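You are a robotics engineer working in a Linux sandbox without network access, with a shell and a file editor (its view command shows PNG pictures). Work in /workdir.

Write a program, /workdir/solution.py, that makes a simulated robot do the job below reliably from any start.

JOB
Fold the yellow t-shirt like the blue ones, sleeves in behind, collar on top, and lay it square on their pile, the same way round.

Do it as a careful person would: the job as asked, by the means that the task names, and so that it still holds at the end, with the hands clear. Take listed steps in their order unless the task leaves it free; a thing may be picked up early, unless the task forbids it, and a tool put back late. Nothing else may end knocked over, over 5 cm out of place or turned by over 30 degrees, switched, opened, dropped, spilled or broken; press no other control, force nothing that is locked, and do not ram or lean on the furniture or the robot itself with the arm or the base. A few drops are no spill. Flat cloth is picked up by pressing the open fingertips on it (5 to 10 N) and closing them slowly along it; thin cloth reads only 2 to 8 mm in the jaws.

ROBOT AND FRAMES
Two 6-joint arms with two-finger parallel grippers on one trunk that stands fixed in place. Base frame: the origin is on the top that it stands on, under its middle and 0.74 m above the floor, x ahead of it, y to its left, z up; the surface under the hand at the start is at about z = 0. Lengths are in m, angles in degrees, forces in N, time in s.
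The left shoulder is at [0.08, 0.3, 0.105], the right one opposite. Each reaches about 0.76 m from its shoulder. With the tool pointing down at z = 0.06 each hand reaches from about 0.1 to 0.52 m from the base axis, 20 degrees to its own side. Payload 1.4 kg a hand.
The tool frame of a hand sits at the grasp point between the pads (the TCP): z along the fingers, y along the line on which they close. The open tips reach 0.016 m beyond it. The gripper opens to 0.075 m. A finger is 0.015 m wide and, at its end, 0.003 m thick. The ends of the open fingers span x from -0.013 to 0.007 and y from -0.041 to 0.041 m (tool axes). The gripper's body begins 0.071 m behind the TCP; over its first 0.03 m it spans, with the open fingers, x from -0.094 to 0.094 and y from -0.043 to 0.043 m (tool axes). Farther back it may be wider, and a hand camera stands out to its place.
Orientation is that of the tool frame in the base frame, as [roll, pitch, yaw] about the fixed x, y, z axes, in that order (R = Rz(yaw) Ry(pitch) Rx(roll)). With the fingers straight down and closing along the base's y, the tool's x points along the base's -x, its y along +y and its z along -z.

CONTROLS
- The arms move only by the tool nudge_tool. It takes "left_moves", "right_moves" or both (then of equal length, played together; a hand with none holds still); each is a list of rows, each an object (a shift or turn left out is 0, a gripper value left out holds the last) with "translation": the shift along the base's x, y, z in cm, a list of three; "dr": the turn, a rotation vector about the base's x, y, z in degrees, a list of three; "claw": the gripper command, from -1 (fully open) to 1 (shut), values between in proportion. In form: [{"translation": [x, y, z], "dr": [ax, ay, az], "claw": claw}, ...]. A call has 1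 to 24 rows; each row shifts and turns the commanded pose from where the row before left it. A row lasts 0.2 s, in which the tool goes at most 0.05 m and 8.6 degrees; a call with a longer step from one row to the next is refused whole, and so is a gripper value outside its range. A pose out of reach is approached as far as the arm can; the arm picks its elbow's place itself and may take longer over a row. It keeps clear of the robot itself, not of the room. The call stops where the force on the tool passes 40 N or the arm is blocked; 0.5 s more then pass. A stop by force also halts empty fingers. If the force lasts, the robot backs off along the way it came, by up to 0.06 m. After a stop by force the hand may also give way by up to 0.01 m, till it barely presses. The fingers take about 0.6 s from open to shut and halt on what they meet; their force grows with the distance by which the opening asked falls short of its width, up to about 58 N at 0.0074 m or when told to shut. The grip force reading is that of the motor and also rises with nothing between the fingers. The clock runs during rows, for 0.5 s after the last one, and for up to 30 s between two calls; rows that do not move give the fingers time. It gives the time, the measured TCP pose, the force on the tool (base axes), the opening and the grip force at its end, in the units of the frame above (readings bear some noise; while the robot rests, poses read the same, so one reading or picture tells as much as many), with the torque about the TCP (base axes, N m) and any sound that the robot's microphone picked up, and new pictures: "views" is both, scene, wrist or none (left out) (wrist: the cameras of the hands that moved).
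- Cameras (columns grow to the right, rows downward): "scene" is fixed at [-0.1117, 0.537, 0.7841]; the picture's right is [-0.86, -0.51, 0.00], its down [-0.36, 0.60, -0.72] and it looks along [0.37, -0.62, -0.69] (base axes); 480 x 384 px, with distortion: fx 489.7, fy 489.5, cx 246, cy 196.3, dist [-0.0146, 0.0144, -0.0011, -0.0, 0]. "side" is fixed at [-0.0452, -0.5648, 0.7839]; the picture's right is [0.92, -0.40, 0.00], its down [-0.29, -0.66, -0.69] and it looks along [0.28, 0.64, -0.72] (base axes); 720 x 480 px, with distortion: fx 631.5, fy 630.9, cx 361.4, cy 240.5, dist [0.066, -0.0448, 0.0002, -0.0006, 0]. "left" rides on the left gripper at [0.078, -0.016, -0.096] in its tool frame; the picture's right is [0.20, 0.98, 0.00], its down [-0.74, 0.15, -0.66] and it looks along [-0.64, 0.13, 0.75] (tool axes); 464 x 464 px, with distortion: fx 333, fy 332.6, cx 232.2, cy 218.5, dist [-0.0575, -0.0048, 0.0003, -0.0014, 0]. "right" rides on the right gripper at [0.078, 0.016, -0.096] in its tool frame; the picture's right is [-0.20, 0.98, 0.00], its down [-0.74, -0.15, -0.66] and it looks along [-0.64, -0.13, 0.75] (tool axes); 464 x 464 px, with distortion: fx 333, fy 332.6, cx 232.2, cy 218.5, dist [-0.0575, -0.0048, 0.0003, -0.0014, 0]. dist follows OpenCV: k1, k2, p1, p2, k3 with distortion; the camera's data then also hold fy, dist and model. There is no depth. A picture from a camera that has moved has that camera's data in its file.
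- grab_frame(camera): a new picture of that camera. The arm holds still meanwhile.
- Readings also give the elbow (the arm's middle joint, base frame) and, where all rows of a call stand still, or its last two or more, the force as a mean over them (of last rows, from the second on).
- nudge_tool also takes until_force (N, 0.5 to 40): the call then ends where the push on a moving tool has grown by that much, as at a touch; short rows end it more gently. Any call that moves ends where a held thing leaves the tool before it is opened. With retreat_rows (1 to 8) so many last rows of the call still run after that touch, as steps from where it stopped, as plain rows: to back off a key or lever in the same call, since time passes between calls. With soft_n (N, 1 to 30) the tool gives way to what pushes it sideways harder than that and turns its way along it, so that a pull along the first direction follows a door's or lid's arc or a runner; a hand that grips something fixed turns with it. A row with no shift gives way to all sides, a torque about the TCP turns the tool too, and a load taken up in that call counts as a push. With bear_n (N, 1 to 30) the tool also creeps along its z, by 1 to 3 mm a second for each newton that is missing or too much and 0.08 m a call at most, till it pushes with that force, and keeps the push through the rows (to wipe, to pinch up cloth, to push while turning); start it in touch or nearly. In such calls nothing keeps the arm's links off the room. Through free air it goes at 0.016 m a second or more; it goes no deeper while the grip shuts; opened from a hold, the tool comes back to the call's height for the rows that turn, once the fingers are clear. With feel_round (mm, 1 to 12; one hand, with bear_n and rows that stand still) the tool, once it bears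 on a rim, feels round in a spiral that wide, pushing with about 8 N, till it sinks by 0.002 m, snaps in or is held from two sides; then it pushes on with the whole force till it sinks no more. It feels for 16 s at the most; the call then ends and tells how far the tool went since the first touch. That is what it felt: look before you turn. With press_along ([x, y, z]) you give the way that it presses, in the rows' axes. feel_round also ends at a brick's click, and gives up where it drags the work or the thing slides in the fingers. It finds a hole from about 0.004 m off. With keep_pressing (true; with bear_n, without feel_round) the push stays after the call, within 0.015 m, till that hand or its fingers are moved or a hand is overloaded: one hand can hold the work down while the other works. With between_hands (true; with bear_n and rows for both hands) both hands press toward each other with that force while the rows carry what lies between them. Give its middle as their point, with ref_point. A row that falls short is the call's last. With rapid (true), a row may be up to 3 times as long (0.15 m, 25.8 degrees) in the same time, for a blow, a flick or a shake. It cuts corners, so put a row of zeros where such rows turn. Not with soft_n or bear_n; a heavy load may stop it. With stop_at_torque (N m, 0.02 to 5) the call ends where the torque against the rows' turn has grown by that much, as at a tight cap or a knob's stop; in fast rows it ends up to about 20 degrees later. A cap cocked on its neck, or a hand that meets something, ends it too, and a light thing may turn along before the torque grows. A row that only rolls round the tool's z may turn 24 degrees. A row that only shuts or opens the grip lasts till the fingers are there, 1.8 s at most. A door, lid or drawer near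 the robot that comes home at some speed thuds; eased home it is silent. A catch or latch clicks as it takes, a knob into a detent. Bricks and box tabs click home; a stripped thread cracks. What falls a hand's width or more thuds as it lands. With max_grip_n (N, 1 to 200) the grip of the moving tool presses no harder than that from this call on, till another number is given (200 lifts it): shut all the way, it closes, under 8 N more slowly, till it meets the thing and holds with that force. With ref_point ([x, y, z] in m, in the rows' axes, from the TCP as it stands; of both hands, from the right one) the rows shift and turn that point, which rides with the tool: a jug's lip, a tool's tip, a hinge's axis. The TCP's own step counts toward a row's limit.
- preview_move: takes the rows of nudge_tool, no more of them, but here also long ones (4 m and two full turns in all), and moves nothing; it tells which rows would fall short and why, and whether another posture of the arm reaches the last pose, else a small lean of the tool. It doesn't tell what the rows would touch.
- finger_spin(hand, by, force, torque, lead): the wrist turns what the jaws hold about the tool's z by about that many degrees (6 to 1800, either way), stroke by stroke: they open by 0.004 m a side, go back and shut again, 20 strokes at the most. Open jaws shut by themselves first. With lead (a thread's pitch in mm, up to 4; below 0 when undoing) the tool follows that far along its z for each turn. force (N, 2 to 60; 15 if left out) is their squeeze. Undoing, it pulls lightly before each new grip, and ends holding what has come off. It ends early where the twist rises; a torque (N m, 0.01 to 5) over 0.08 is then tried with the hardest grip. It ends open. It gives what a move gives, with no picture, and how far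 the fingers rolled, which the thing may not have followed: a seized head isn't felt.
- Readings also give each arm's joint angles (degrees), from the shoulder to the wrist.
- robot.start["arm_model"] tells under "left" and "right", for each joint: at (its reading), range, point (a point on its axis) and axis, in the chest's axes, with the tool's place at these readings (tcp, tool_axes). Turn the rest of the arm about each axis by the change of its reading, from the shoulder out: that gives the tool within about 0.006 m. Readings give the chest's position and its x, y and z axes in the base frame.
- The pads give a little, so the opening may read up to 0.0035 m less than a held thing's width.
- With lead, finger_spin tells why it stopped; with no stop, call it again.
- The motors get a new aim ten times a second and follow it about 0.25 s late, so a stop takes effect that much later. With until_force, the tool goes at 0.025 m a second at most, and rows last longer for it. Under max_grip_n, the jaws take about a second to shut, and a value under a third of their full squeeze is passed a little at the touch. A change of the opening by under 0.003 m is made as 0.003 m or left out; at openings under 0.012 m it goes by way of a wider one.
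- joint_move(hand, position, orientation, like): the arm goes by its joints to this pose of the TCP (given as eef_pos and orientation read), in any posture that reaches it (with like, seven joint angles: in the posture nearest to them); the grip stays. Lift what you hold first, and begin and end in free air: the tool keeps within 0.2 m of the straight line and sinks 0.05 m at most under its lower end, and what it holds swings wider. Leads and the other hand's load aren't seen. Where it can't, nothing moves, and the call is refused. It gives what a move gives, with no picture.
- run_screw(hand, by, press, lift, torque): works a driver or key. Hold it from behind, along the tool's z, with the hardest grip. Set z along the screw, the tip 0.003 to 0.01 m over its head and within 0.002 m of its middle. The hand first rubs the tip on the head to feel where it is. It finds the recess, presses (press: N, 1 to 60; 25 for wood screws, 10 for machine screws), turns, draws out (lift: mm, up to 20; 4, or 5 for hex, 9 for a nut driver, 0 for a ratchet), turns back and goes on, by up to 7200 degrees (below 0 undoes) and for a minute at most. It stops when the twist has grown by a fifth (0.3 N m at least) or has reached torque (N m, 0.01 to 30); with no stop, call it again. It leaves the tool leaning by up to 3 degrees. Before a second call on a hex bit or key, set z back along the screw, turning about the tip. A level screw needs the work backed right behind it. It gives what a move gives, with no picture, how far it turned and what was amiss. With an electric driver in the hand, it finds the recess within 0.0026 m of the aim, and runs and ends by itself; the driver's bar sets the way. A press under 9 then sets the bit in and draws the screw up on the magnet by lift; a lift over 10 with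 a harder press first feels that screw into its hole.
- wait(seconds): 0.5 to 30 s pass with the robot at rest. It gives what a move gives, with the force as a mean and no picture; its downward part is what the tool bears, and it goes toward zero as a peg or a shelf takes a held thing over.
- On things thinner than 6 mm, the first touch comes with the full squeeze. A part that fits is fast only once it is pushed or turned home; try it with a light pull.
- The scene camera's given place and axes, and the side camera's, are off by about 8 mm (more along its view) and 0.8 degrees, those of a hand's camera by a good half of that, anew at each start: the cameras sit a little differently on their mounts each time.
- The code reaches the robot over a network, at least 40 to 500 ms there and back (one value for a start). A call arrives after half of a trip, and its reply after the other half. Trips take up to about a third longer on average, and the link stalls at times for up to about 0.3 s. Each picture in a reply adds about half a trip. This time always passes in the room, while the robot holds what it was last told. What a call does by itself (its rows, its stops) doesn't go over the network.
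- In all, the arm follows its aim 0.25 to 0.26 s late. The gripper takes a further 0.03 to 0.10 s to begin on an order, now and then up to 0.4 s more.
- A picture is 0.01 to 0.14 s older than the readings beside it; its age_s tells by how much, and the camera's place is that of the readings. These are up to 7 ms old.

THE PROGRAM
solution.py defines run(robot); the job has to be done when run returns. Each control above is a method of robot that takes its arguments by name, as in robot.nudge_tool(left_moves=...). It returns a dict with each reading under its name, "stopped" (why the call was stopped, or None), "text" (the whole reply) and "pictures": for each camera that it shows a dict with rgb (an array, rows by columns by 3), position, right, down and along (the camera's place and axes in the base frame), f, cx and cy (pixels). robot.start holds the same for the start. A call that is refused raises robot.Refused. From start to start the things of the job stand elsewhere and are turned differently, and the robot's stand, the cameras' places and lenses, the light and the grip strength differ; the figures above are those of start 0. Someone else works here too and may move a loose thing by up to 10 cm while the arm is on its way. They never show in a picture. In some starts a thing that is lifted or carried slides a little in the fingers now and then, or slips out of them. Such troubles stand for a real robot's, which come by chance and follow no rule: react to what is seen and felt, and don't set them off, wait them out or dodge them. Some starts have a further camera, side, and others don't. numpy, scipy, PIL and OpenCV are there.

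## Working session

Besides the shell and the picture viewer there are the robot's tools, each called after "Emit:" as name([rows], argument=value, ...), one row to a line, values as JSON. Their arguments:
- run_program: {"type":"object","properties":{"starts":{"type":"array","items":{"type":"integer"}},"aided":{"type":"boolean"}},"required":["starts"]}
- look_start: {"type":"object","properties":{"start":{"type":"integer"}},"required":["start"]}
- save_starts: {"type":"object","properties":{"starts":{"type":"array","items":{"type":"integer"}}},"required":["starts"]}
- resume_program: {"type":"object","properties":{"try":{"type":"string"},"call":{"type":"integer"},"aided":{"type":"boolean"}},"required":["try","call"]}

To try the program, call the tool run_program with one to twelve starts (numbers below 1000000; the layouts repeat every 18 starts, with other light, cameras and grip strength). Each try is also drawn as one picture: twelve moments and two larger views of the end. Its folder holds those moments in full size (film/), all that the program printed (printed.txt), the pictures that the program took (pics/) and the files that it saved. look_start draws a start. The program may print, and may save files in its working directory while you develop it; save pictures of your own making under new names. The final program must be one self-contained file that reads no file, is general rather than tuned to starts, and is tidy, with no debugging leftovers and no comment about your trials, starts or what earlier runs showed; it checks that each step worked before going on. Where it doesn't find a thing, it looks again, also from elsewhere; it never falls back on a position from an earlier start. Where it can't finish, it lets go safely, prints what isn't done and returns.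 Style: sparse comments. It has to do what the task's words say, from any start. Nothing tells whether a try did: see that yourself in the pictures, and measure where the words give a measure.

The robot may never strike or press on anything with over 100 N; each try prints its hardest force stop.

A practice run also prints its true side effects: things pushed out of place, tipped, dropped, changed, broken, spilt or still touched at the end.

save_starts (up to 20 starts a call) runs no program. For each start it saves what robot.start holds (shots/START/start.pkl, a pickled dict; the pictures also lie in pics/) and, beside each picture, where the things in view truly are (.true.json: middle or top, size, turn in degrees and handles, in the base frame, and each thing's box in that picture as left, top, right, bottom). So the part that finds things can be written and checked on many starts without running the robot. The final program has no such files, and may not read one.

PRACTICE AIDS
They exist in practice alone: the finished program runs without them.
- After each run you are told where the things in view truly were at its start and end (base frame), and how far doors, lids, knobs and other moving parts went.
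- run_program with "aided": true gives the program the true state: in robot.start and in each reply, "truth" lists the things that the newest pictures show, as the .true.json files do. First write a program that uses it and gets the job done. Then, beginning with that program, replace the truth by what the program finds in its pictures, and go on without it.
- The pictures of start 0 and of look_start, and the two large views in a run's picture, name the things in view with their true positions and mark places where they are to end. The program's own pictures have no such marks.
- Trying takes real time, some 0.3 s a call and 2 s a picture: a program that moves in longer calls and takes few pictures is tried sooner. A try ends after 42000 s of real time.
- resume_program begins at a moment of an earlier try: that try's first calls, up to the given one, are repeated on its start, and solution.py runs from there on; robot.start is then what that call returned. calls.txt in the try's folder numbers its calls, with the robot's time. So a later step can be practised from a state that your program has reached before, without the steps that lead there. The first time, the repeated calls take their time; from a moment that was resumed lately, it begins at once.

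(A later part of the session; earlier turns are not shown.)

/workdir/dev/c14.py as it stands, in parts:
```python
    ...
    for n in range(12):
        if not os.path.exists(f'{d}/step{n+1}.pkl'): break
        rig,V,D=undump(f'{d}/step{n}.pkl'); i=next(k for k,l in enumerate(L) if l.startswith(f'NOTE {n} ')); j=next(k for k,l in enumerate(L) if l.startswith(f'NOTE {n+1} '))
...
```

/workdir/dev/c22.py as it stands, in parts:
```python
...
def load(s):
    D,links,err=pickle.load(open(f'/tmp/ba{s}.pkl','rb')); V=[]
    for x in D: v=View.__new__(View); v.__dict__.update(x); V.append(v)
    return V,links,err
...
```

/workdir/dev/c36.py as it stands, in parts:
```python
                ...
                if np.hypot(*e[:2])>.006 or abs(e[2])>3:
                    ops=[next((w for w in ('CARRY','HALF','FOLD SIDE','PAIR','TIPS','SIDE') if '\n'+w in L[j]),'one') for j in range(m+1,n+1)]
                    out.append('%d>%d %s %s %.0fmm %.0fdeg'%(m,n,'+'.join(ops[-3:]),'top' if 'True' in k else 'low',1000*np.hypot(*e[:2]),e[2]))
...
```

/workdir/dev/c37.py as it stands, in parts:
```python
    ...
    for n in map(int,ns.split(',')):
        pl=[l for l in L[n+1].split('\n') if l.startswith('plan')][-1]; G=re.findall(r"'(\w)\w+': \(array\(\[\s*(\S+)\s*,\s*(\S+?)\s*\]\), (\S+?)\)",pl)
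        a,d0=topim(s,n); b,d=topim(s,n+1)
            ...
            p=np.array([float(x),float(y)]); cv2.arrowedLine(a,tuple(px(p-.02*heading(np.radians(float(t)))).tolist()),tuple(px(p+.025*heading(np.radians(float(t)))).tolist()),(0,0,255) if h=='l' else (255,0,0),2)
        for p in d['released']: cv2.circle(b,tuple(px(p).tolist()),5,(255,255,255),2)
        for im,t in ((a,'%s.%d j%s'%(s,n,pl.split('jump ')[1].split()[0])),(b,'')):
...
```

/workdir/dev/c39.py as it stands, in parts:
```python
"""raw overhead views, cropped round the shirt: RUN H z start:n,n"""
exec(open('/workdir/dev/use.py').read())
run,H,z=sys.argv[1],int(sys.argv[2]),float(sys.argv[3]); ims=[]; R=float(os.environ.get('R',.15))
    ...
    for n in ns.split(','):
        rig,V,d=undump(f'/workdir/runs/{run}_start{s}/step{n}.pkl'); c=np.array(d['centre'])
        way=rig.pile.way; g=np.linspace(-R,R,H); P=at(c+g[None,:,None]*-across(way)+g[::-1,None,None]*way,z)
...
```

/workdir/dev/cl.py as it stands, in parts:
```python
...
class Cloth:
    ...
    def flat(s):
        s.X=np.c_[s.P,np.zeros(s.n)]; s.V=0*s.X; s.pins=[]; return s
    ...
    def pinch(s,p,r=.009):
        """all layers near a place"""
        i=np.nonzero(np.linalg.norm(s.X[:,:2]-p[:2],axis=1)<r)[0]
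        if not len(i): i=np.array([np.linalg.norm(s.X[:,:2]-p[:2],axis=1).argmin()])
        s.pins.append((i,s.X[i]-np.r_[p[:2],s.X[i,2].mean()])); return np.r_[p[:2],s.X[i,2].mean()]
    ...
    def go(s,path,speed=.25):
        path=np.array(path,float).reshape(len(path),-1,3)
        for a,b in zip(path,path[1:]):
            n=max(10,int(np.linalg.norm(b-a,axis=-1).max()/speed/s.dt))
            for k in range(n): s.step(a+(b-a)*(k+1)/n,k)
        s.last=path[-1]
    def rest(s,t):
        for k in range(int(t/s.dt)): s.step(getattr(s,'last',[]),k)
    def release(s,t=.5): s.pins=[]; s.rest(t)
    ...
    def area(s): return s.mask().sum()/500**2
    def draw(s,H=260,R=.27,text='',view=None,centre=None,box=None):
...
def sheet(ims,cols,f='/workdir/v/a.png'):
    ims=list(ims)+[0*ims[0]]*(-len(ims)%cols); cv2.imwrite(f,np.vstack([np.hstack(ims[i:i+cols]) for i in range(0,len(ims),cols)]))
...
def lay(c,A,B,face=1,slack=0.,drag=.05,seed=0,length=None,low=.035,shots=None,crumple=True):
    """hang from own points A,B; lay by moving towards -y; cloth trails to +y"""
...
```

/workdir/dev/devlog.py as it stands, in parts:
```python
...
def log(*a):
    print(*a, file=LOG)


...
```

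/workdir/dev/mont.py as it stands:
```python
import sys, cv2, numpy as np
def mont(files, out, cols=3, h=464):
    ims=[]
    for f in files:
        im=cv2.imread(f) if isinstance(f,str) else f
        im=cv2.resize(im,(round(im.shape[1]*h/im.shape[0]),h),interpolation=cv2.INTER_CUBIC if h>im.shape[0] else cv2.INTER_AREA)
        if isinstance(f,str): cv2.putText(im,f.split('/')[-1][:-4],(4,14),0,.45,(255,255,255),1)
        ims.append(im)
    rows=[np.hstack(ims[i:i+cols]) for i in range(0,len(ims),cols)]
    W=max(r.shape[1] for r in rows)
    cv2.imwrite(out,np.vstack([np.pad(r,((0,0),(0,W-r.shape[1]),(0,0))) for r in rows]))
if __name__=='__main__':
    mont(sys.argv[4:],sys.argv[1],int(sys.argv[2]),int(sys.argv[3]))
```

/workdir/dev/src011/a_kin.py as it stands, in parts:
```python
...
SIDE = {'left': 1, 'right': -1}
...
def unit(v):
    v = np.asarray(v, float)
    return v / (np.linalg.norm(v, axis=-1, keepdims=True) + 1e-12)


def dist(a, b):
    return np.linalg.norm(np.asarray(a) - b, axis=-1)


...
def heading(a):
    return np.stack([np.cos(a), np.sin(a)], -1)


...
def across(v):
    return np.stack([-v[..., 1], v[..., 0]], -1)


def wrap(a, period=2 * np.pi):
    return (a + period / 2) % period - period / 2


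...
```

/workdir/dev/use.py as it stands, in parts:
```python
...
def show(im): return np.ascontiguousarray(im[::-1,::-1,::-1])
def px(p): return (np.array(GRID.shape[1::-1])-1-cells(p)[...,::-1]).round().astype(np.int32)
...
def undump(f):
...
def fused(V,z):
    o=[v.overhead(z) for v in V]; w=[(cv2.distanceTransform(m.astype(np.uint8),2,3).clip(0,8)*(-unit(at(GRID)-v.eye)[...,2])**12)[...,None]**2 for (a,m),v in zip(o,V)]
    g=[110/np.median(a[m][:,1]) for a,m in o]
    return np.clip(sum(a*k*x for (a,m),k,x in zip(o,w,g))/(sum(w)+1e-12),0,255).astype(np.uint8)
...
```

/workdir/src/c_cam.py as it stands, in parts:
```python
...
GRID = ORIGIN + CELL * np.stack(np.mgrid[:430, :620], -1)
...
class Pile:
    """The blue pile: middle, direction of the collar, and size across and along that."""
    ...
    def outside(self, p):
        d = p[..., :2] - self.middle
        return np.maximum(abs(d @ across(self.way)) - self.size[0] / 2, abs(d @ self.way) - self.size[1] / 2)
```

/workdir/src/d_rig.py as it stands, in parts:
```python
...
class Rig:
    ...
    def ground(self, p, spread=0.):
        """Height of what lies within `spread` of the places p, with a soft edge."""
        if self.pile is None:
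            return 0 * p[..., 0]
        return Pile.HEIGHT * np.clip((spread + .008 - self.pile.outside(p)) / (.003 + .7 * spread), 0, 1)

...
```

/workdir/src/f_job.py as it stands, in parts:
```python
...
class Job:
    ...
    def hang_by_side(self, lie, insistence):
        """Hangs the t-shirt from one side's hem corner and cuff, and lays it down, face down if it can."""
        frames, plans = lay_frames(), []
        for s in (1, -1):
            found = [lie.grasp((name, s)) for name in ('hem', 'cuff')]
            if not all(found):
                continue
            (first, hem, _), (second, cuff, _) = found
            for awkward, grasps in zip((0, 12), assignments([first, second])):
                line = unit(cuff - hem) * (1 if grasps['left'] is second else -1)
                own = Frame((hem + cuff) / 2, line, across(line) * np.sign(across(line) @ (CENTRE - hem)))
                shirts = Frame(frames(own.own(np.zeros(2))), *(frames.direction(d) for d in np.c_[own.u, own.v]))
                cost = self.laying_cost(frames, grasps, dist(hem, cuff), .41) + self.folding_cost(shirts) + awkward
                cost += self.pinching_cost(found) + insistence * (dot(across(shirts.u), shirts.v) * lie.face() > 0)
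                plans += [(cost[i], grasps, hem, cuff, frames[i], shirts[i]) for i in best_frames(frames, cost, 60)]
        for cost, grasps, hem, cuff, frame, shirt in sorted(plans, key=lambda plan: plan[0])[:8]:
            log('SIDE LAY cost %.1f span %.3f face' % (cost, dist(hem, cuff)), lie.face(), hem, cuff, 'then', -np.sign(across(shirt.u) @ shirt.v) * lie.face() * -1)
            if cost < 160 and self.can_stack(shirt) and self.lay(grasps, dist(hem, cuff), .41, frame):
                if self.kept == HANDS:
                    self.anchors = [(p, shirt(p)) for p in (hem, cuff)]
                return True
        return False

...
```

View /workdir/v/a.png

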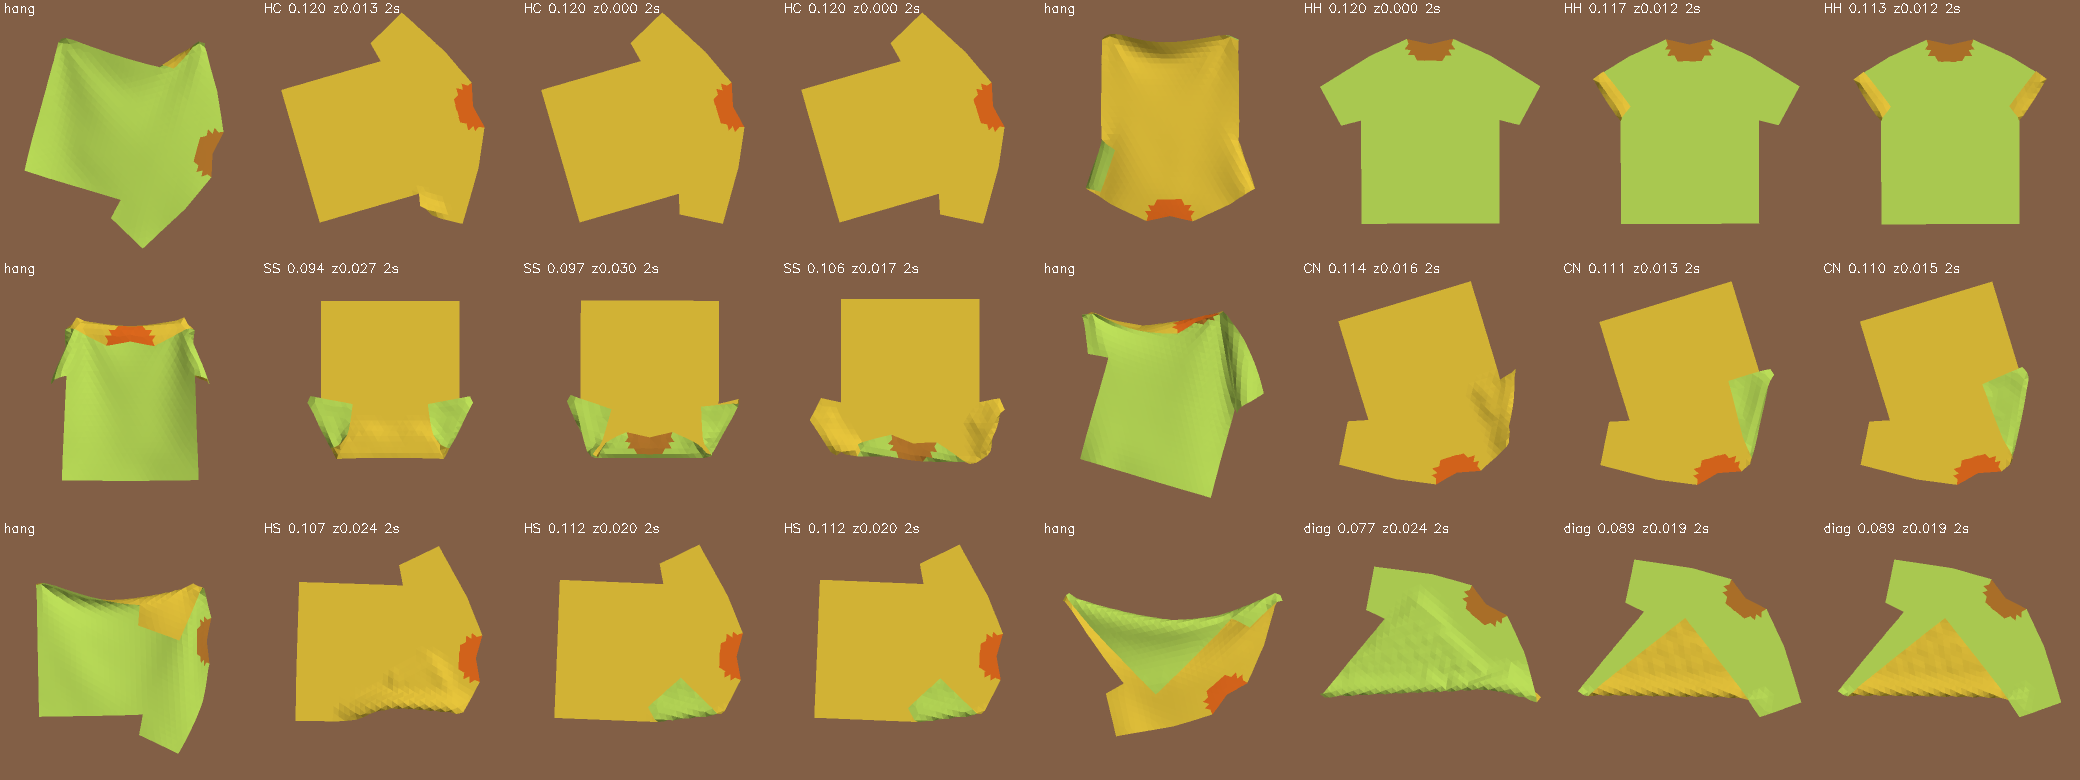

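```bash
cd /workdir; cat dev/use.py; cat > dev/c40.py <<'E'
# side lays aligned: hands along the bottom
exec(open('/workdir/dev/use.py').read())
import re
run=sys.argv[1]; H=int(sys.argv[2]); ims=[]
for f in sorted(glob.glob(f'/workdir/runs/{run}_start*/log.txt')):
    s=f.split('start')[1].split('/')[0]; L=open(f).read().split('NOTE ')
    for n in range(len(L)-2):
        if 'SIDE LAY' not in L[n+1] or 'PAIR' in L[n+1] or 'TIPS' in L[n+1] or 'MISSED' in L[n+1]: continue
        rig,V,d=undump(f.replace('log.txt',f'step{n+1}.pkl'))
        if len(d['anchors'])<2: continue
        (a,A),(b,B)=d['anchors']; im=show(fused(V,rig.ground(GRID)+.006))
        sl=[l for l in L[n+1].split('\n') if l.startswith('SIDE LAY')][-1]; pl=[l for l in L[n+1].split('\n') if l.startswith('plan')][-1]
        for p in (A,B): cv2.circle(im,tuple(px(p).tolist()),4,(255,255,255),1)
        u=unit(B-A); v=across(u)*np.sign(across(u)@(d['centre']-A)); o=(A+B)/2+.2*v
        M=cv2.getAffineTransform(np.float32([px(o),px(o+.25*u),px(o+.25*v)]),np.float32([(H/2,H/2),(H,H/2),(H/2,0)]))
        im=cv2.warpAffine(cv2.GaussianBlur(im,(0,0),.5),M,(H,H)); ar=float(L[n+2].split('area ')[1].split()[0]) if 'area ' in L[n+2] else 0
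        a0=L[n+1].split('area ')[1].split()[0][2:]
        cv2.putText(im,'%s.%d %s>%.3f sp%.3f st%s'%(s,n+1,a0,ar,dist(A,B),pl.split('strain ')[1][2:]),(2,11),0,.38,(255,255,255),1); ims.append((ar,im))
print(len(ims)); ims=[im for _,im in sorted(ims,key=lambda x:-x[0])][int(os.environ.get('A',0)):int(os.environ.get('B',99))]
mont(ims,'/workdir/v/a.png',int(os.environ.get('C',9)),H)
E
B=45 python dev/c40.py 016 220
```

```text
import glob,sys,pickle,json,time,os
for f in sorted(glob.glob('/workdir/src/[a-y]*.py')): exec(compile(open(f).read(),f,'exec'))
sys.path.insert(0,'/workdir/dev')
from mont import mont
np.set_printoptions(suppress=True,linewidth=190,precision=3)
def show(im): return np.ascontiguousarray(im[::-1,::-1,::-1])
def px(p): return (np.array(GRID.shape[1::-1])-1-cells(p)[...,::-1]).round().astype(np.int32)
def edge(im,mask,col):
    cv2.drawContours(im,cv2.findContours(np.ascontiguousarray(mask[::-1,::-1]).astype(np.uint8),cv2.RETR_LIST,cv2.CHAIN_APPROX_NONE)[0],-1,col,1)
def truth(s):
    T={}
    for c in ('side','scene','left','right'):
        try:
            for t in json.load(open(f'/workdir/shots/{s}/pics/000_{c}.true.json'))['things']: T[(t['name'],tuple(t['centre']))]=t
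        except Exception: pass
    return list(T.values())
def true_pile(s): return max([t for t in truth(s) if 'blue' in t['name']],key=lambda t:t['centre'][2])
def undump(f):
    d=pickle.load(open(f,'rb')); V=[]
    for x in d['views']:
        v=View.__new__(View); v.__dict__.update(x); v.rgb=cv2.imdecode(x['rgb'],1); v.open=np.unpackbits(x['open'])[:v.rgb[...,0].size].reshape(v.rgb.shape[:2]); V.append(v)
        if v.name in HANDS: v.backlash=backlash(v.name,v.joints)
    rig=Rig.__new__(Rig); rig.errors=d['errors']; rig.table=np.unpackbits(d['table'])[:GRID[...,0].size].reshape(GRID.shape[:2])>0
    rig.pile=Pile.__new__(Pile); rig.pile.middle,rig.pile.way,rig.pile.size=d['pile']
    rig.clutter=np.unpackbits(d['clutter'])[:rig.table.size].reshape(rig.table.shape)>0 if 'clutter' in d else rig.table&False
    return rig,V,d
def fused(V,z):
    o=[v.overhead(z) for v in V]; w=[(cv2.distanceTransform(m.astype(np.uint8),2,3).clip(0,8)*(-unit(at(GRID)-v.eye)[...,2])**12)[...,None]**2 for (a,m),v in zip(o,V)]
    g=[110/np.median(a[m][:,1]) for a,m in o]
    return np.clip(sum(a*k*x for (a,m),k,x in zip(o,w,g))/(sum(w)+1e-12),0,255).astype(np.uint8)
def crop(im,c,r=.29):
    x,y=px(np.array(c)); n=int(r/CELL); im=np.pad(im,((n,n),(n,n),(0,0))); return np.ascontiguousarray(im[y:y+2*n,x:x+2*n])
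def mark(im,t):
    if t:
        for p,col in zip(t['own_corners']+[t['neck']],[(0,0,255),(0,0,255),(255,0,0),(255,0,0),(0,160,0)]): cv2.circle(im,tuple(px(np.array(p)).tolist()),3,col,-1)
47
```

View /workdir/v/a.png

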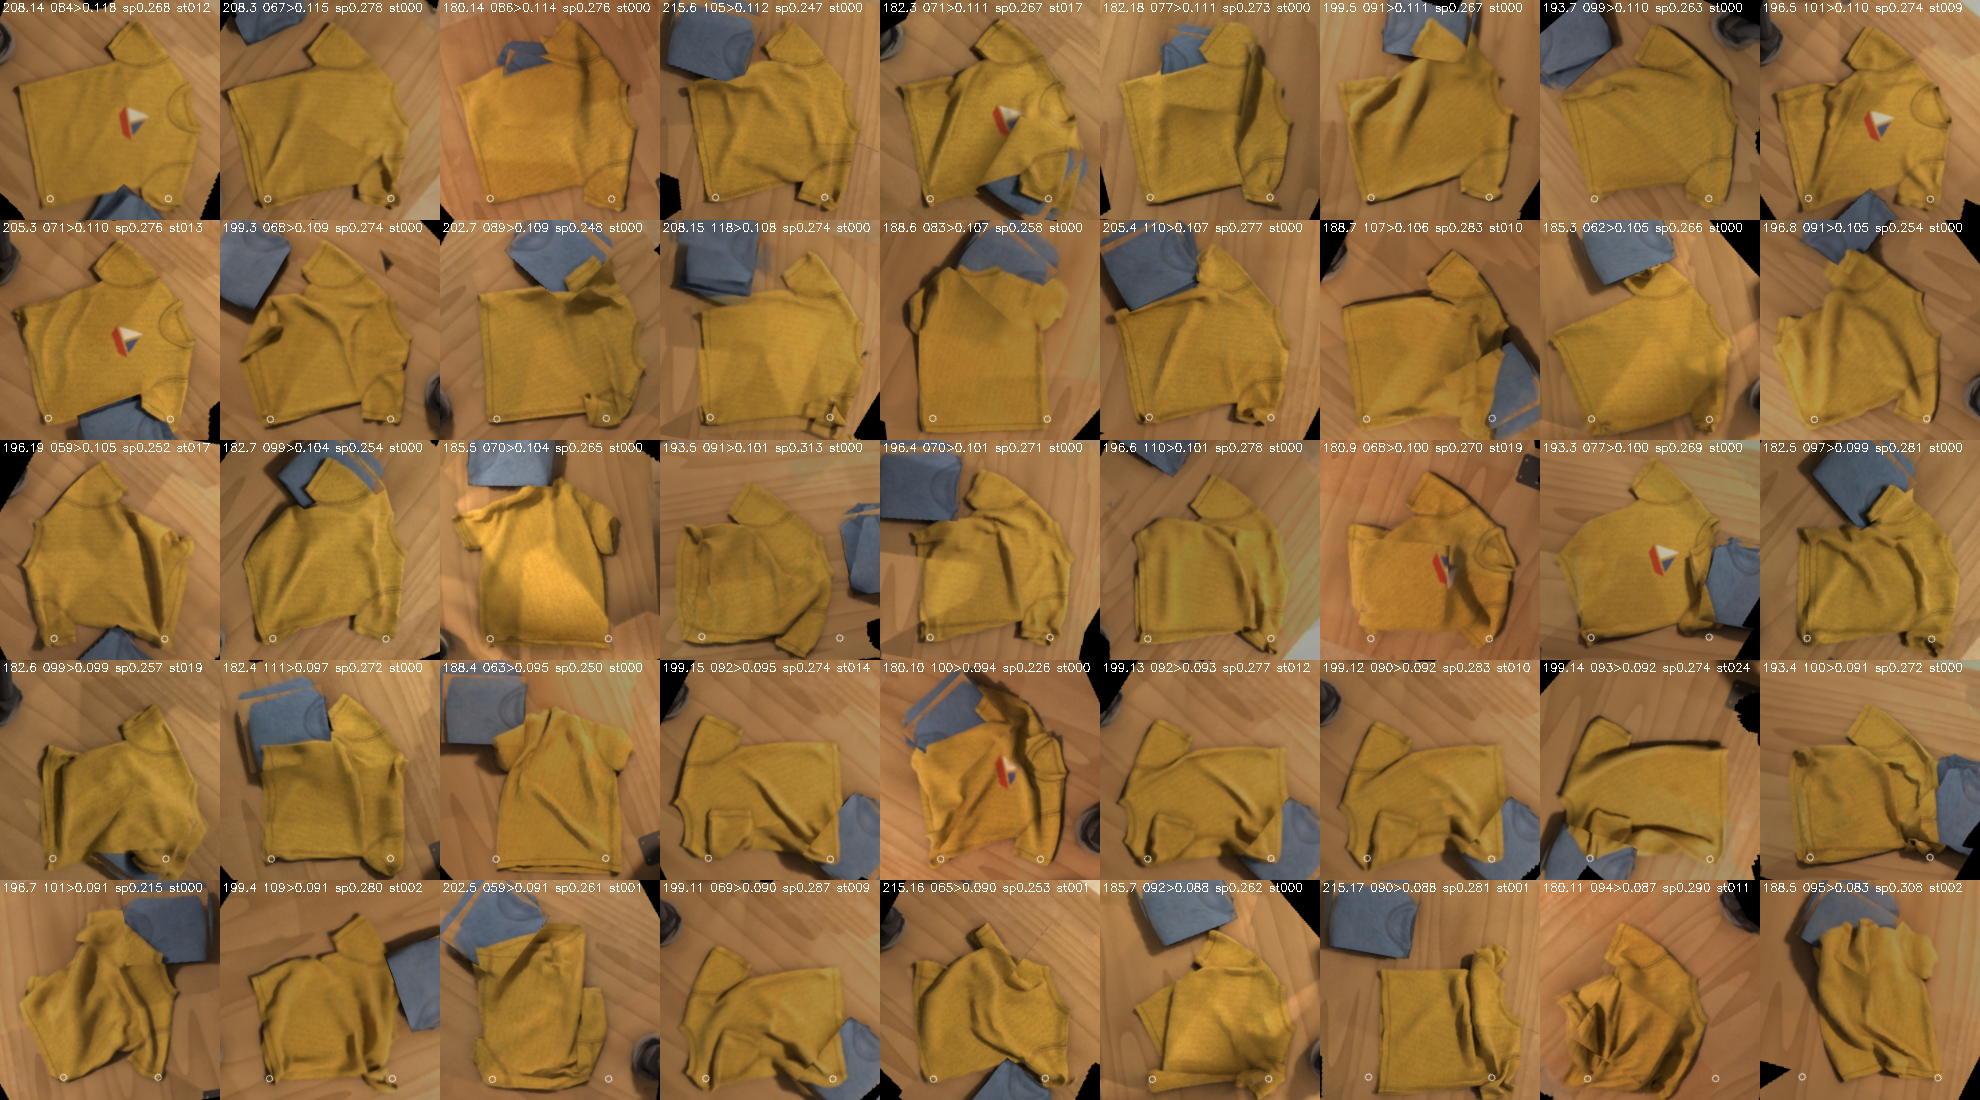

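```bash
cd /workdir/dev; cat > s2.py <<'E'
from cl import *
from multiprocessing import Pool
H,Hh=(.125,.018),(-.125,.018); C,Cc=(.204,.278),(-.204,.278); S,Ss=(.114,.326),(-.114,.326); Nn=(-.048,.358)
holds=dict(HC=(H,C),HH=(H,Hh))
def job(a):
    k,cc,slack,mu,seed=a; c=Cloth(c=cc,mu=mu,thick=.008); lay(c,*holds[k],seed=seed,slack=slack); return [c.draw(H=200,text='%s c%g s%g m%g %.3f'%(k,cc,slack,mu,c.area()))]
if __name__=='__main__':
    sheet(sum(Pool(2).map(job,[(k,cc,sl,mu,1) for k in holds for cc in (.007,.011) for mu in (.5,1.2) for sl in (-.02,-.01,0,.015,.03)]),[]),10)
E
time python s2.py
```

```text
real	0m44.580s
user	1m27.680s
sys	0m0.078s
```

View /workdir/v/a.png

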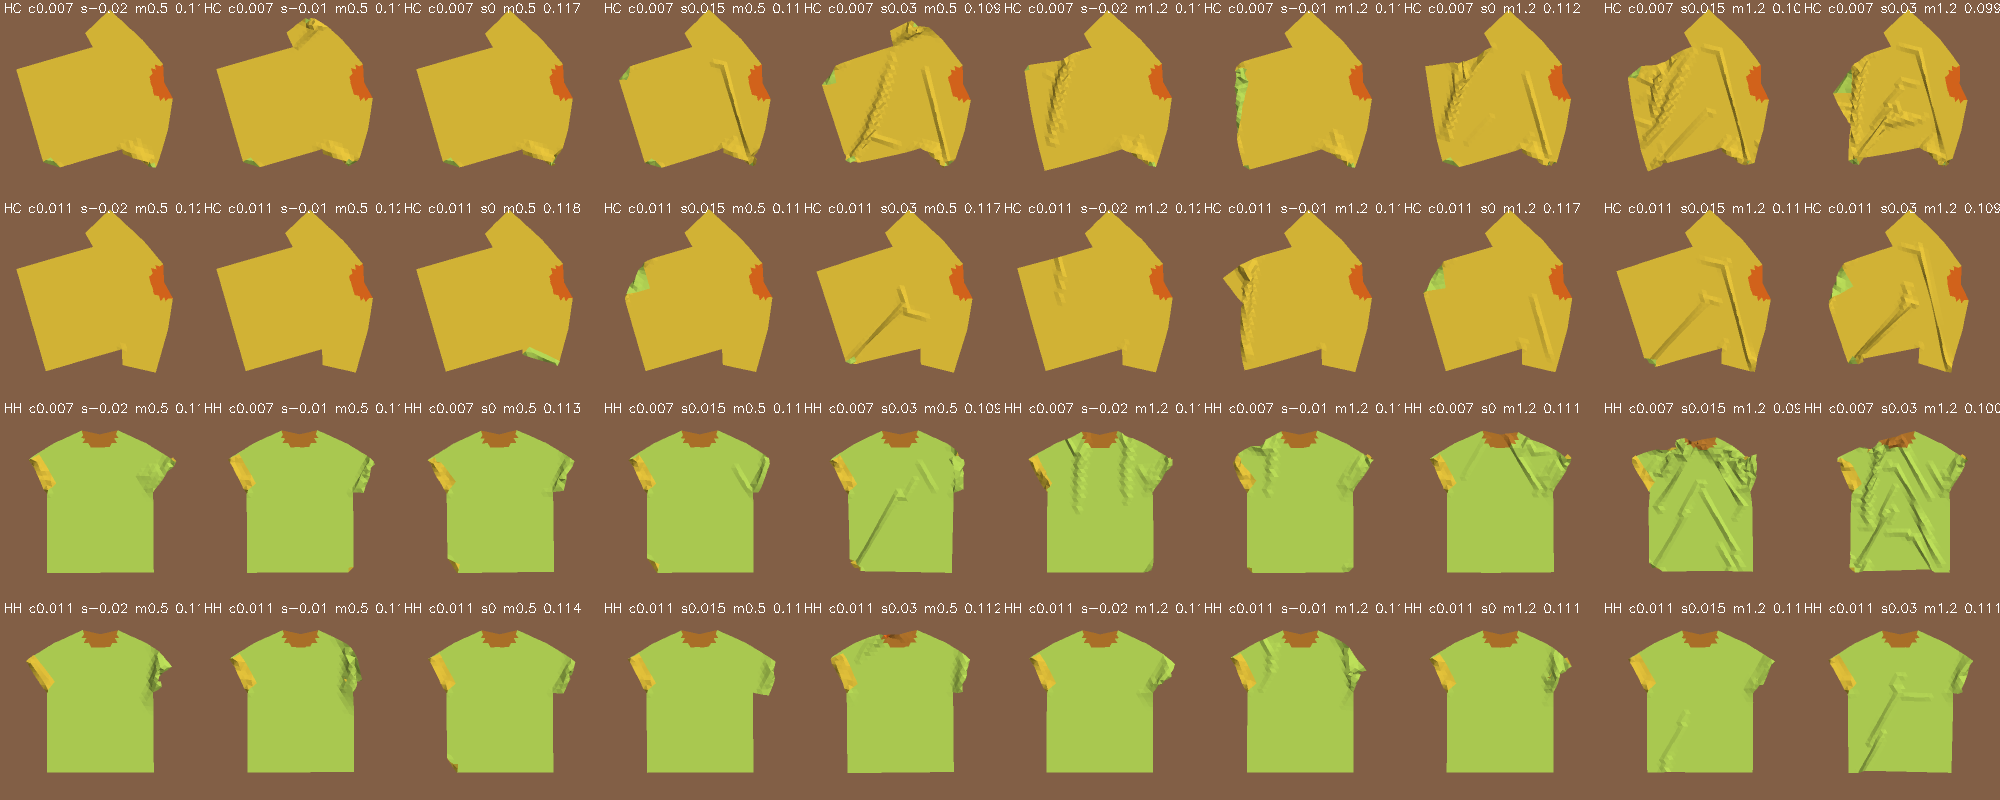

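```bash
cd /workdir; cat > dev/c41.py <<'E'
exec(open('/workdir/dev/use.py').read())
import re
run=sys.argv[1]; nt=0
for f in sorted(glob.glob(f'/workdir/runs/{run}_start*/log.txt')):
    s=f.split('start')[1].split('/')[0]; L=open(f).read().split('NOTE '); last=None; out=[]
    for n in range(len(L)-1):
        d=pickle.load(open(f.replace('log.txt',f'step{n}.pkl'),'rb'))
        B=sorted([x for x in d['all'] or [] if 'blue' in x['name']],key=lambda x:-x['centre'][2])
        if len(B)<2: continue
        now=np.array([[*b['centre'][:2],b['yaw']] for b in B])
        if last is not None:
            m=dist(now[:,:2],last[:,:2]); t=wrap(now[:,2]-last[:,2],360)
            if m.max()>.003 or abs(t).max()>2:
                kind=[w for w in ('SIDE LAY','PAIR','TIPS','FOLD SIDE','HALF','CARRY','MISSED') if w in L[n]]
                pl=[l for l in L[n].split('\n') if l.startswith('plan')][-1]; G=np.array(re.findall(r"array\(\[\s*(\S+)\s*,\s*(\S+?)\s*\]",pl),float)
                P=Pile.__new__(Pile); P.middle,P.way,P.size=last[0,:2],heading(np.radians(last[0,2]+90)),np.array([.18,.199])
                out.append('%d:%s top %d/%d low %d/%d g%s r%s'%(n,'+'.join(k[:4] for k in kind),m[0]*1000,t[0],m[1]*1000,t[1],(P.outside(G)*100).round().astype(int),[int(P.outside(np.array(p))*100) for p in d['released']]))
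        last=now
    print(s,' | '.join(out))
E
python dev/c41.py 016
```

```text
180 6:PAIR+MISS top 22/-4 low 12/0 g[1] r[13, 16] | 7:PAIR top 4/-2 low 2/0 g[2] r[18] | 12: top 45/22 low 0/0 g[11] r[20]
182 5:SIDE top 10/1 low 4/0 g[19 29] r[25, 27] | 6:SIDE top 7/-2 low 0/0 g[10  2] r[6, -2] | 15: top 24/6 low 26/4 g[0] r[14]
185 
188 12:CARR+MISS top 27/12 low 26/11 g[-1 -1] r[0, -2]
193 3:SIDE top 7/4 low 0/0 g[16 45] r[3, 21] | 4:SIDE top 18/14 low 8/3 g[19 33] r[3, 21] | 5:SIDE top 10/4 low 0/0 g[ 3 16] r[10, 29]
196 11:HALF+MISS top 13/3 low 0/1 g[24 32] r[15, 20]
199 
202 16: top 30/-13 low 13/-3 g[-2] r[11]
205 4:SIDE top 38/7 low 12/2 g[8 1] r[22, 32] | 6:FOLD top 3/-1 low 3/-1 g[3] r[18] | 7:HALF top 1/-3 low 0/0 g[ 4 16] r[11, 23] | 11:CARR top 20/5 low 19/5 g[14  0] r[-2, 0]
208 8:CARR top 96/26 low 58/15 g[1 2] r[-2, 0] | 9:CARR top 5/4 low 8/3 g[ 7 -2] r[-2, 0] | 15:SIDE top 7/0 low 6/0 g[12  3] r[31, 30]
212 
215 11:CARR+MISS top 11/8 low 10/6 g[ 2 10] r[]
```

```bash
cd /workdir/dev; cat >> cl.py <<'E'
def unit(v): v=np.array(v,float); return v/np.linalg.norm(v)
def mirror(p,on,n): return p-2*((p-on)@n)*n
def fold(c,P,on,n,height,arc=.9,stretch=0.,rng=None,err=0.,over=0.):
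    P=np.array([c.pinch(np.array(p)) for p in P]); path=[P]; e=rng.normal(0,err,P[:,:2].shape) if err else 0
    for t in np.linspace(0,1,7)[1:]:
        d=(P[:,:2]-on)@n; q=P[:,:2]-t*(2*d+over)[:,None]*n+e*t
        if len(P)>1: u=unit(q[0]-q[1]); q=q+stretch/2*np.array([u,-u])*(t<1)
        path.append(np.c_[q,height+arc*d*np.sin(np.pi*t)])
    c.go(path,.15); c.release(.3)
def strip(c,F=(.09,.095),rng=None,err=0.,stretch=0.):
    c.flat(); c.X[:,0]*=-1
    for s,h in ((1,.012),(-1,.02)):
        fold(c,[(s*.125,.018),(s*.204,.278)],np.array([s*F[0],0]),unit((s*.365,F[0]-F[1])),h,rng=rng,err=err,stretch=stretch)
def pile(c,middle):
    c.ground=lambda X:.04*np.clip((.004-np.maximum(abs(X[:,0]-middle[0])-.09,abs(X[:,1]-middle[1])-.1))/.004,0,1)
    return np.array(middle)+np.array([(-1,-1),(1,-1),(1,1),(-1,1)])*(.09,.1)
def extent(c,middle): return 'x%d %d y%d %d'%(*(1000*(np.r_[c.X[:,0].min(),c.X[:,0].max()]-middle[0])),*(1000*(np.r_[c.X[:,1].min(),c.X[:,1].max()]-middle[1])))
E
cat > s3.py <<'E'
from cl import *
from multiprocessing import Pool
import copy
def job(a):
    cc,mu,seed=a; rng=np.random.default_rng(seed); c=Cloth(c=cc,mu=mu,mus=.3,thick=.008); strip(c,rng=rng,err=.005); kw=dict(H=200,R=.2)
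    ims=[c.draw(text='c%g mu%g '%(cc,mu)+extent(c,(0,0)),**kw)]; X0=c.X.copy(); w=.072
    two=lambda y,z,w=w:[(w,y,z),(-w,y,z)]; side=[(0,1,0),(0,0,1),(1,0,0)]; front=[(1,0,0),(0,0,1),(0,-1,0)]
    # half fold + flip carry; pile collar way = -y
    fold(c,[(w,.025),(-w,.025)],np.array([0,.175]),np.array([0,-1.]),.035); ims.append(c.draw(text=extent(c,(0,.28)),**kw)); X1=c.X.copy()
    y0=np.percentile(c.X[:,1],1); L=c.X[:,1].max()-y0; P=[c.pinch(np.array((s*w,y0+.02))) for s in (1,-1)]; hang=L-.025; m=(0,.6); high=.04+hang+.035; end=.6+L/2-.02
    c.go([P]+[two(y0+.02+.8*hang*t**1.3,.02+(high-.02)*t) for t in (.25,.5,.75,1)]+[two(end-hang-.06,high)],.15); c.rest(.3); ims.append(c.draw(view=front,**kw)); box=pile(c,m)
    c.go([two(end-hang-.06,high),two(end-.05,.085),two(end,.065)],.15); c.release(); ims.append(c.draw(text=extent(c,m),box=box,centre=m,**kw))
    # S fold
    c.ground=lambda X:0.; c.X=X0.copy(); c.V*=0; P=[c.pinch(np.array((s*w,.345))) for s in (1,-1)]; m=(0,-.2); high=.04+.345+.03; ce=-.3
    c.go([P]+[two(.345-.28*t**1.3,.02+(high-.02)*t) for t in (.25,.5,.75,1)]+[two(ce,high)],.2); c.rest(.3); ims.append(c.draw(view=front,**kw)); box=pile(c,m)
    c.go([two(ce,high),two(ce+.2,.04+.19)],.15); ims.append(c.draw(view=side,**kw)); c.go([two(ce+.2,.23),two(ce+.14,.2),two(ce+.07,.14),two(ce+.04,.075)],.15); c.release()
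    ims.append(c.draw(text=extent(c,m),box=box,centre=m,**kw))
    # side edge carry
    c.ground=lambda X:0.; c.X=X1.copy(); c.V*=0; x0=c.X[:,0].max()-.025; P=np.array([c.pinch(np.array((x0,y))) for y in (y0+.022,y0+L-.05)]); m=(-.4,y0+L/2); high=.04+.17+.035
    tw=lambda x,z:[(x,p[1],z) for p in P]; end=-.4-.07
    c.go([P]+[tw(x0-.13*t**1.3,.02+(high-.02)*t) for t in (.25,.5,.75,1)]+[tw(end+.22,high)],.15); c.rest(.3); ims.append(c.draw(view=side,**kw)); box=pile(c,m)
    c.go([tw(end+.22,high),tw(end+.05,.085),tw(end,.065)],.15); c.release(); ims.append(c.draw(text=extent(c,m),box=box,centre=m,**kw))
    return ims
if __name__=='__main__':
    sheet(sum(Pool(2).map(job,[(cc,mu,int(cc*1000+mu*10)) for cc in (.008,.012,.016) for mu in (.5,1.)]),[]),9)
E
time python s3.py
```

```text
real	0m50.147s
user	1m38.761s
sys	0m0.071s
```

View /workdir/v/a.png

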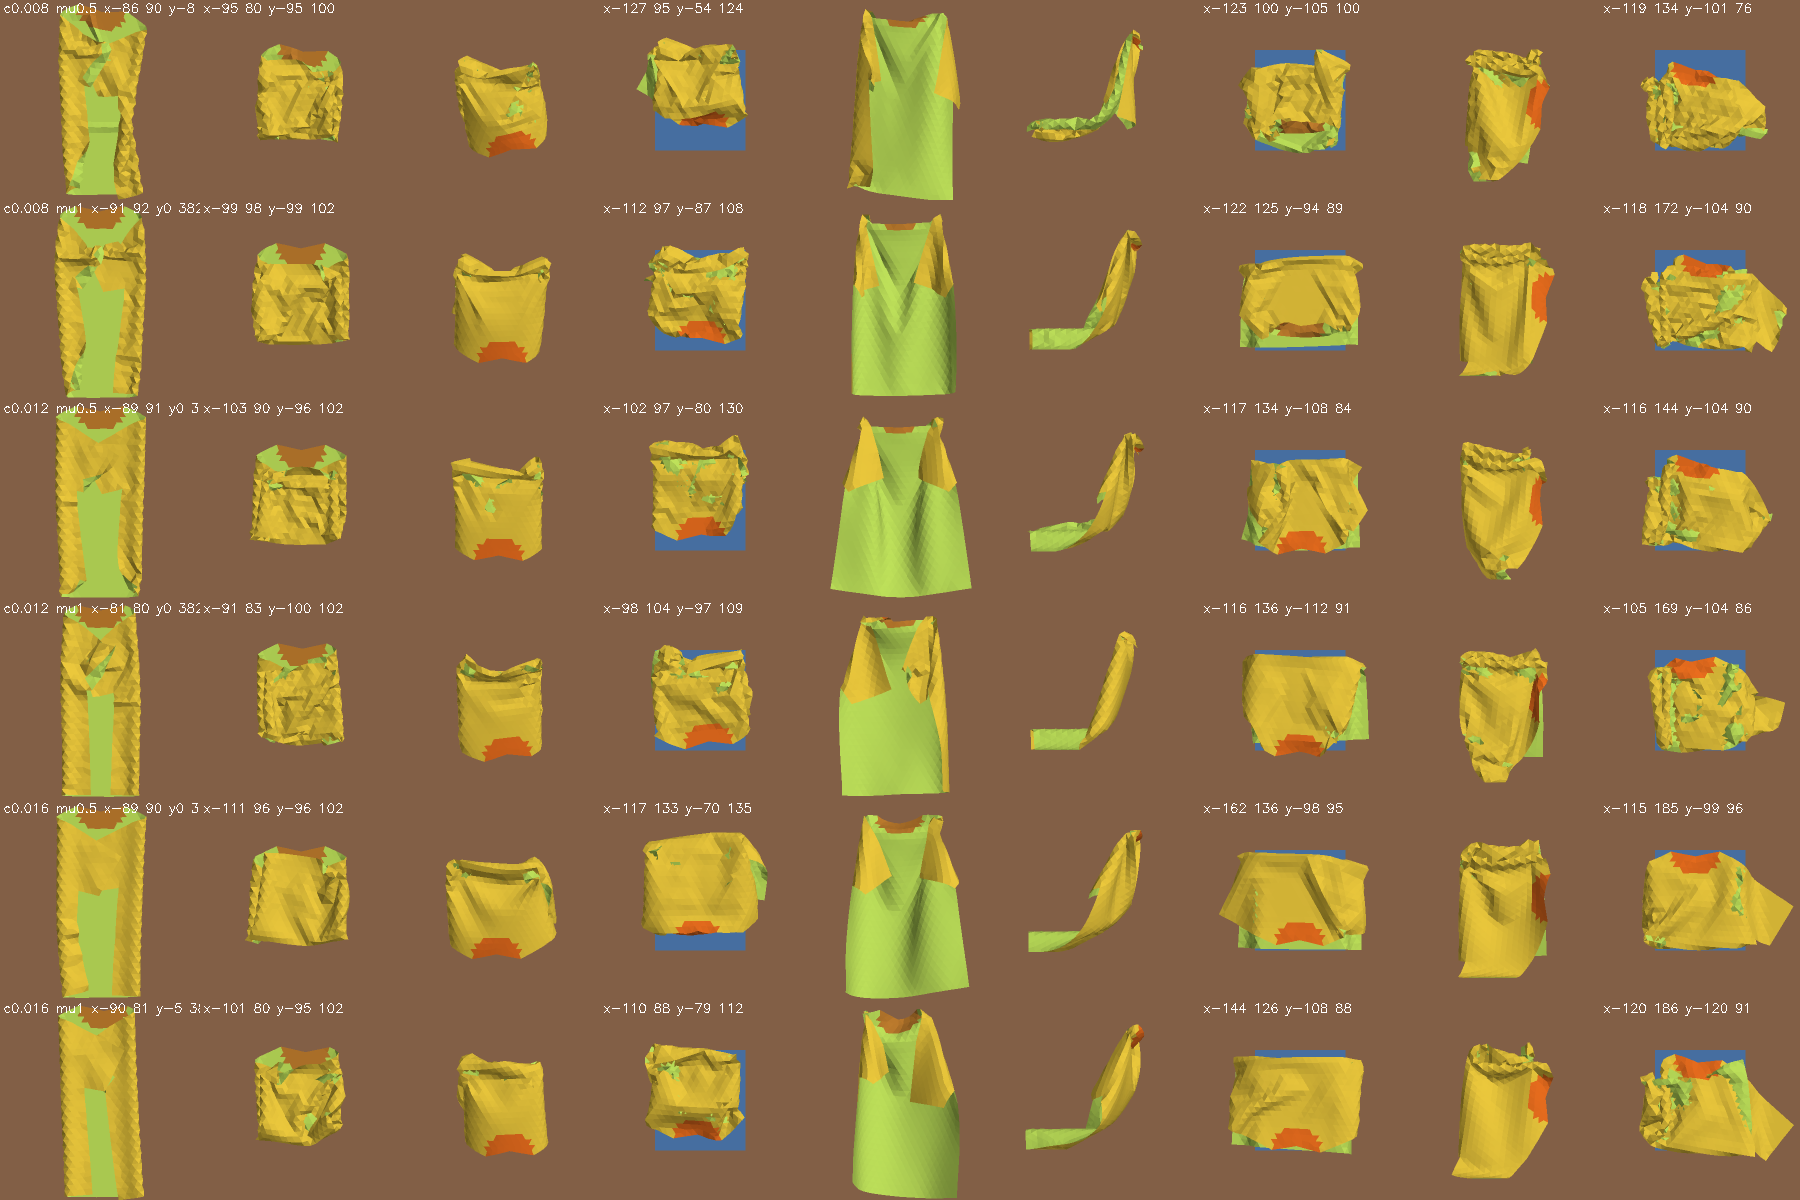

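```bash
cd /workdir
cat dev/c38.py; ls runs/016_start196/pics | head -20; cat runs/016_start196/pics/010_left.json 2>/dev/null | head -c 700; echo; grep -n "NOTE 10" -A 16 runs/016_start196/log.txt | cut -c1-250; sed -n 60,66p runs/016_start196/calls.txt | cut -c1-300
```

```text
"""pictures taken during op n: RUN H cams start:n,n (suffix l/r/s picks the camera)"""
import sys,os,glob,cv2,json,pickle,numpy as np
sys.path.insert(0,'/workdir/dev'); from mont import mont
def spans(run,s):
    D=f'/workdir/runs/{run}_start{s}'; P=sorted((int(os.path.basename(f).split('_')[0]),json.load(open(f))['position']) for f in glob.glob(D+'/pics/*_left.json'))
    out=[]; k0=0
    for n in range(len(glob.glob(D+'/step*.pkl'))):
        V=[v for v in pickle.load(open(f'{D}/step{n}.pkl','rb'))['views'] if v['name']=='left']; ks=[]
        for v in V:
            k0=next(k for k,p in P if k>k0 and np.abs(np.array(p)-v['read'][0]).max()<2e-4); ks.append(k0)
        out.append(ks)
    return [(a[-1],b[0]) for a,b in zip(out,out[1:]+[[9999]])]
if __name__=='__main__':
    run,H,cams=sys.argv[1],int(sys.argv[2]),sys.argv[3]; ims=[]
    for a in sys.argv[4:]:
        s,ns=a.split(':'); O=spans(run,s)
        for n in ns.split(','):
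            cs=cams
            if n[-1] in 'lrsd': cs=n[-1]; n=n[:-1]
            for c in cs:
                name=dict(l='left',r='right',s='scene',d='side')[c]
                ks=[k for k in range(O[int(n)][0]+1,min(O[int(n)][1],O[int(n)][0]+40)) if os.path.exists(f'/workdir/runs/{run}_start{s}/pics/{k:03d}_{name}.png')]
                for k in ks[-2:] if c in 'lr' else ks:
                    im=cv2.imread(f'/workdir/runs/{run}_start{s}/pics/{k:03d}_{name}.png')
                    if c in 'lr' and 'Z' in os.environ: im=np.ascontiguousarray(im[60:380,70:390])
                    cv2.putText(im,f'{s}.{n} {c}{k}',(4,22),0,.8,(255,255,255),2); ims.append(im)
    mont(ims,'/workdir/v/a.png',int(os.environ.get('C',6)),H)
000_left.json
000_left.png
000_right.json
000_right.png
000_scene.json
000_scene.png
000_side.json
000_side.png
001_left.json
001_left.png
001_right.json
001_right.png
003_left.json
003_left.png
003_right.json
003_right.png
006_left.json
006_left.png
006_right.json
006_right.png

149:NOTE 10 views 4 hidden 0 cpu 69 (0.49, 0.053)
150-FOLLOW [ 0.002 -0.002] turn -0.03 misfit 0.15
151-BOX [0.157 0.362] filled 0.99 jut 0.009 wrinkles 97
152-HALF
153-plan {'left': (array([ 0.476, -0.161]), 129.0), 'right': (array([ 0.383, -0.25 ]), 129.0)} margin 0.012 cost 162 clear 0.009 1 tilt 0.03 jump 27 miss 0.001 at 17 strain 0.001
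154-  7156 + 14s t=389.8 n=24 l [ 0.403 -0.1    0.184] F[-8  5 -4] op 0.0447 0 r [ 0.355 -0.198  0.166] F[1 1 3] op 0.0454 0 
155-  7170 + 16s t=392.5 n=10 l [ 0.474 -0.149  0.047] F[-4  3  0] op 0.0447 0 r [ 0.373 -0.249  0.049] F[0 1 3] op 0.0454 0 
156-  7186 +119s t=396.4 n=15 l [ 0.468 -0.149  0.029] F[ 6 -6  1] op 0.0000 40 r [ 0.37  -0.246  0.032] F[ 4  0 -2] op 0.0036 40 
157-MISSED
158-  7305 + 57s t=397.8 n=1 l [ 0.481 -0.155  0.042] F[ 4 -4  0] op 0.0750 0 r [ 0.369 -0.247  0.034] F[2 0 0] op 0.0750 0 
159-  7362 + 52s t=399.2 n=4 l [ 0.469 -0.145  0.126] F[ 8 -6  2] op 0.0750 0 r [ 0.367 -0.247  0.126] F[-1  0 -2] op 0.0750 0 
160-  7414 + 22s t=405.0 n=24 l [0.195 0.004 0.367] F[ 2 -1  3] op 0.0750 0 r [ 0.202 -0.067  0.324] F[-2 -1 -6] op 0.0750 0 
161-  7436 +  8s t=407.2 n=8 l [0.148 0.054 0.389] F[2 1 2] op 0.0750 0 r [ 0.149 -0.063  0.376] F[ 0  0 -3] op 0.0750 0 
162-  7445 + 11s t=410.6 n=8 l [0.286 0.024 0.347] F[-2  0 -3] op 0.0750 0 r [ 0.234 -0.044  0.35 ] F[-1  0 -3] op 0.0750 0 
163-PILE [0.485 0.189] [ 0.182 -0.983] [0.164 0.184]
164-NOTE 11 views 4 hidden 0 cpu 73 (0.5, 0.051)
165-BOX [0.158 0.356] filled 0.99 jut 0.008 wrinkles 107
60 251.6 s preview_move
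61 256.6 s nudge_tool
62 260.1 s nudge_tool
63 265.7 s nudge_tool
64 271.3 s nudge_tool
65 273.0 s nudge_tool
66 278.9 s nudge_tool
```

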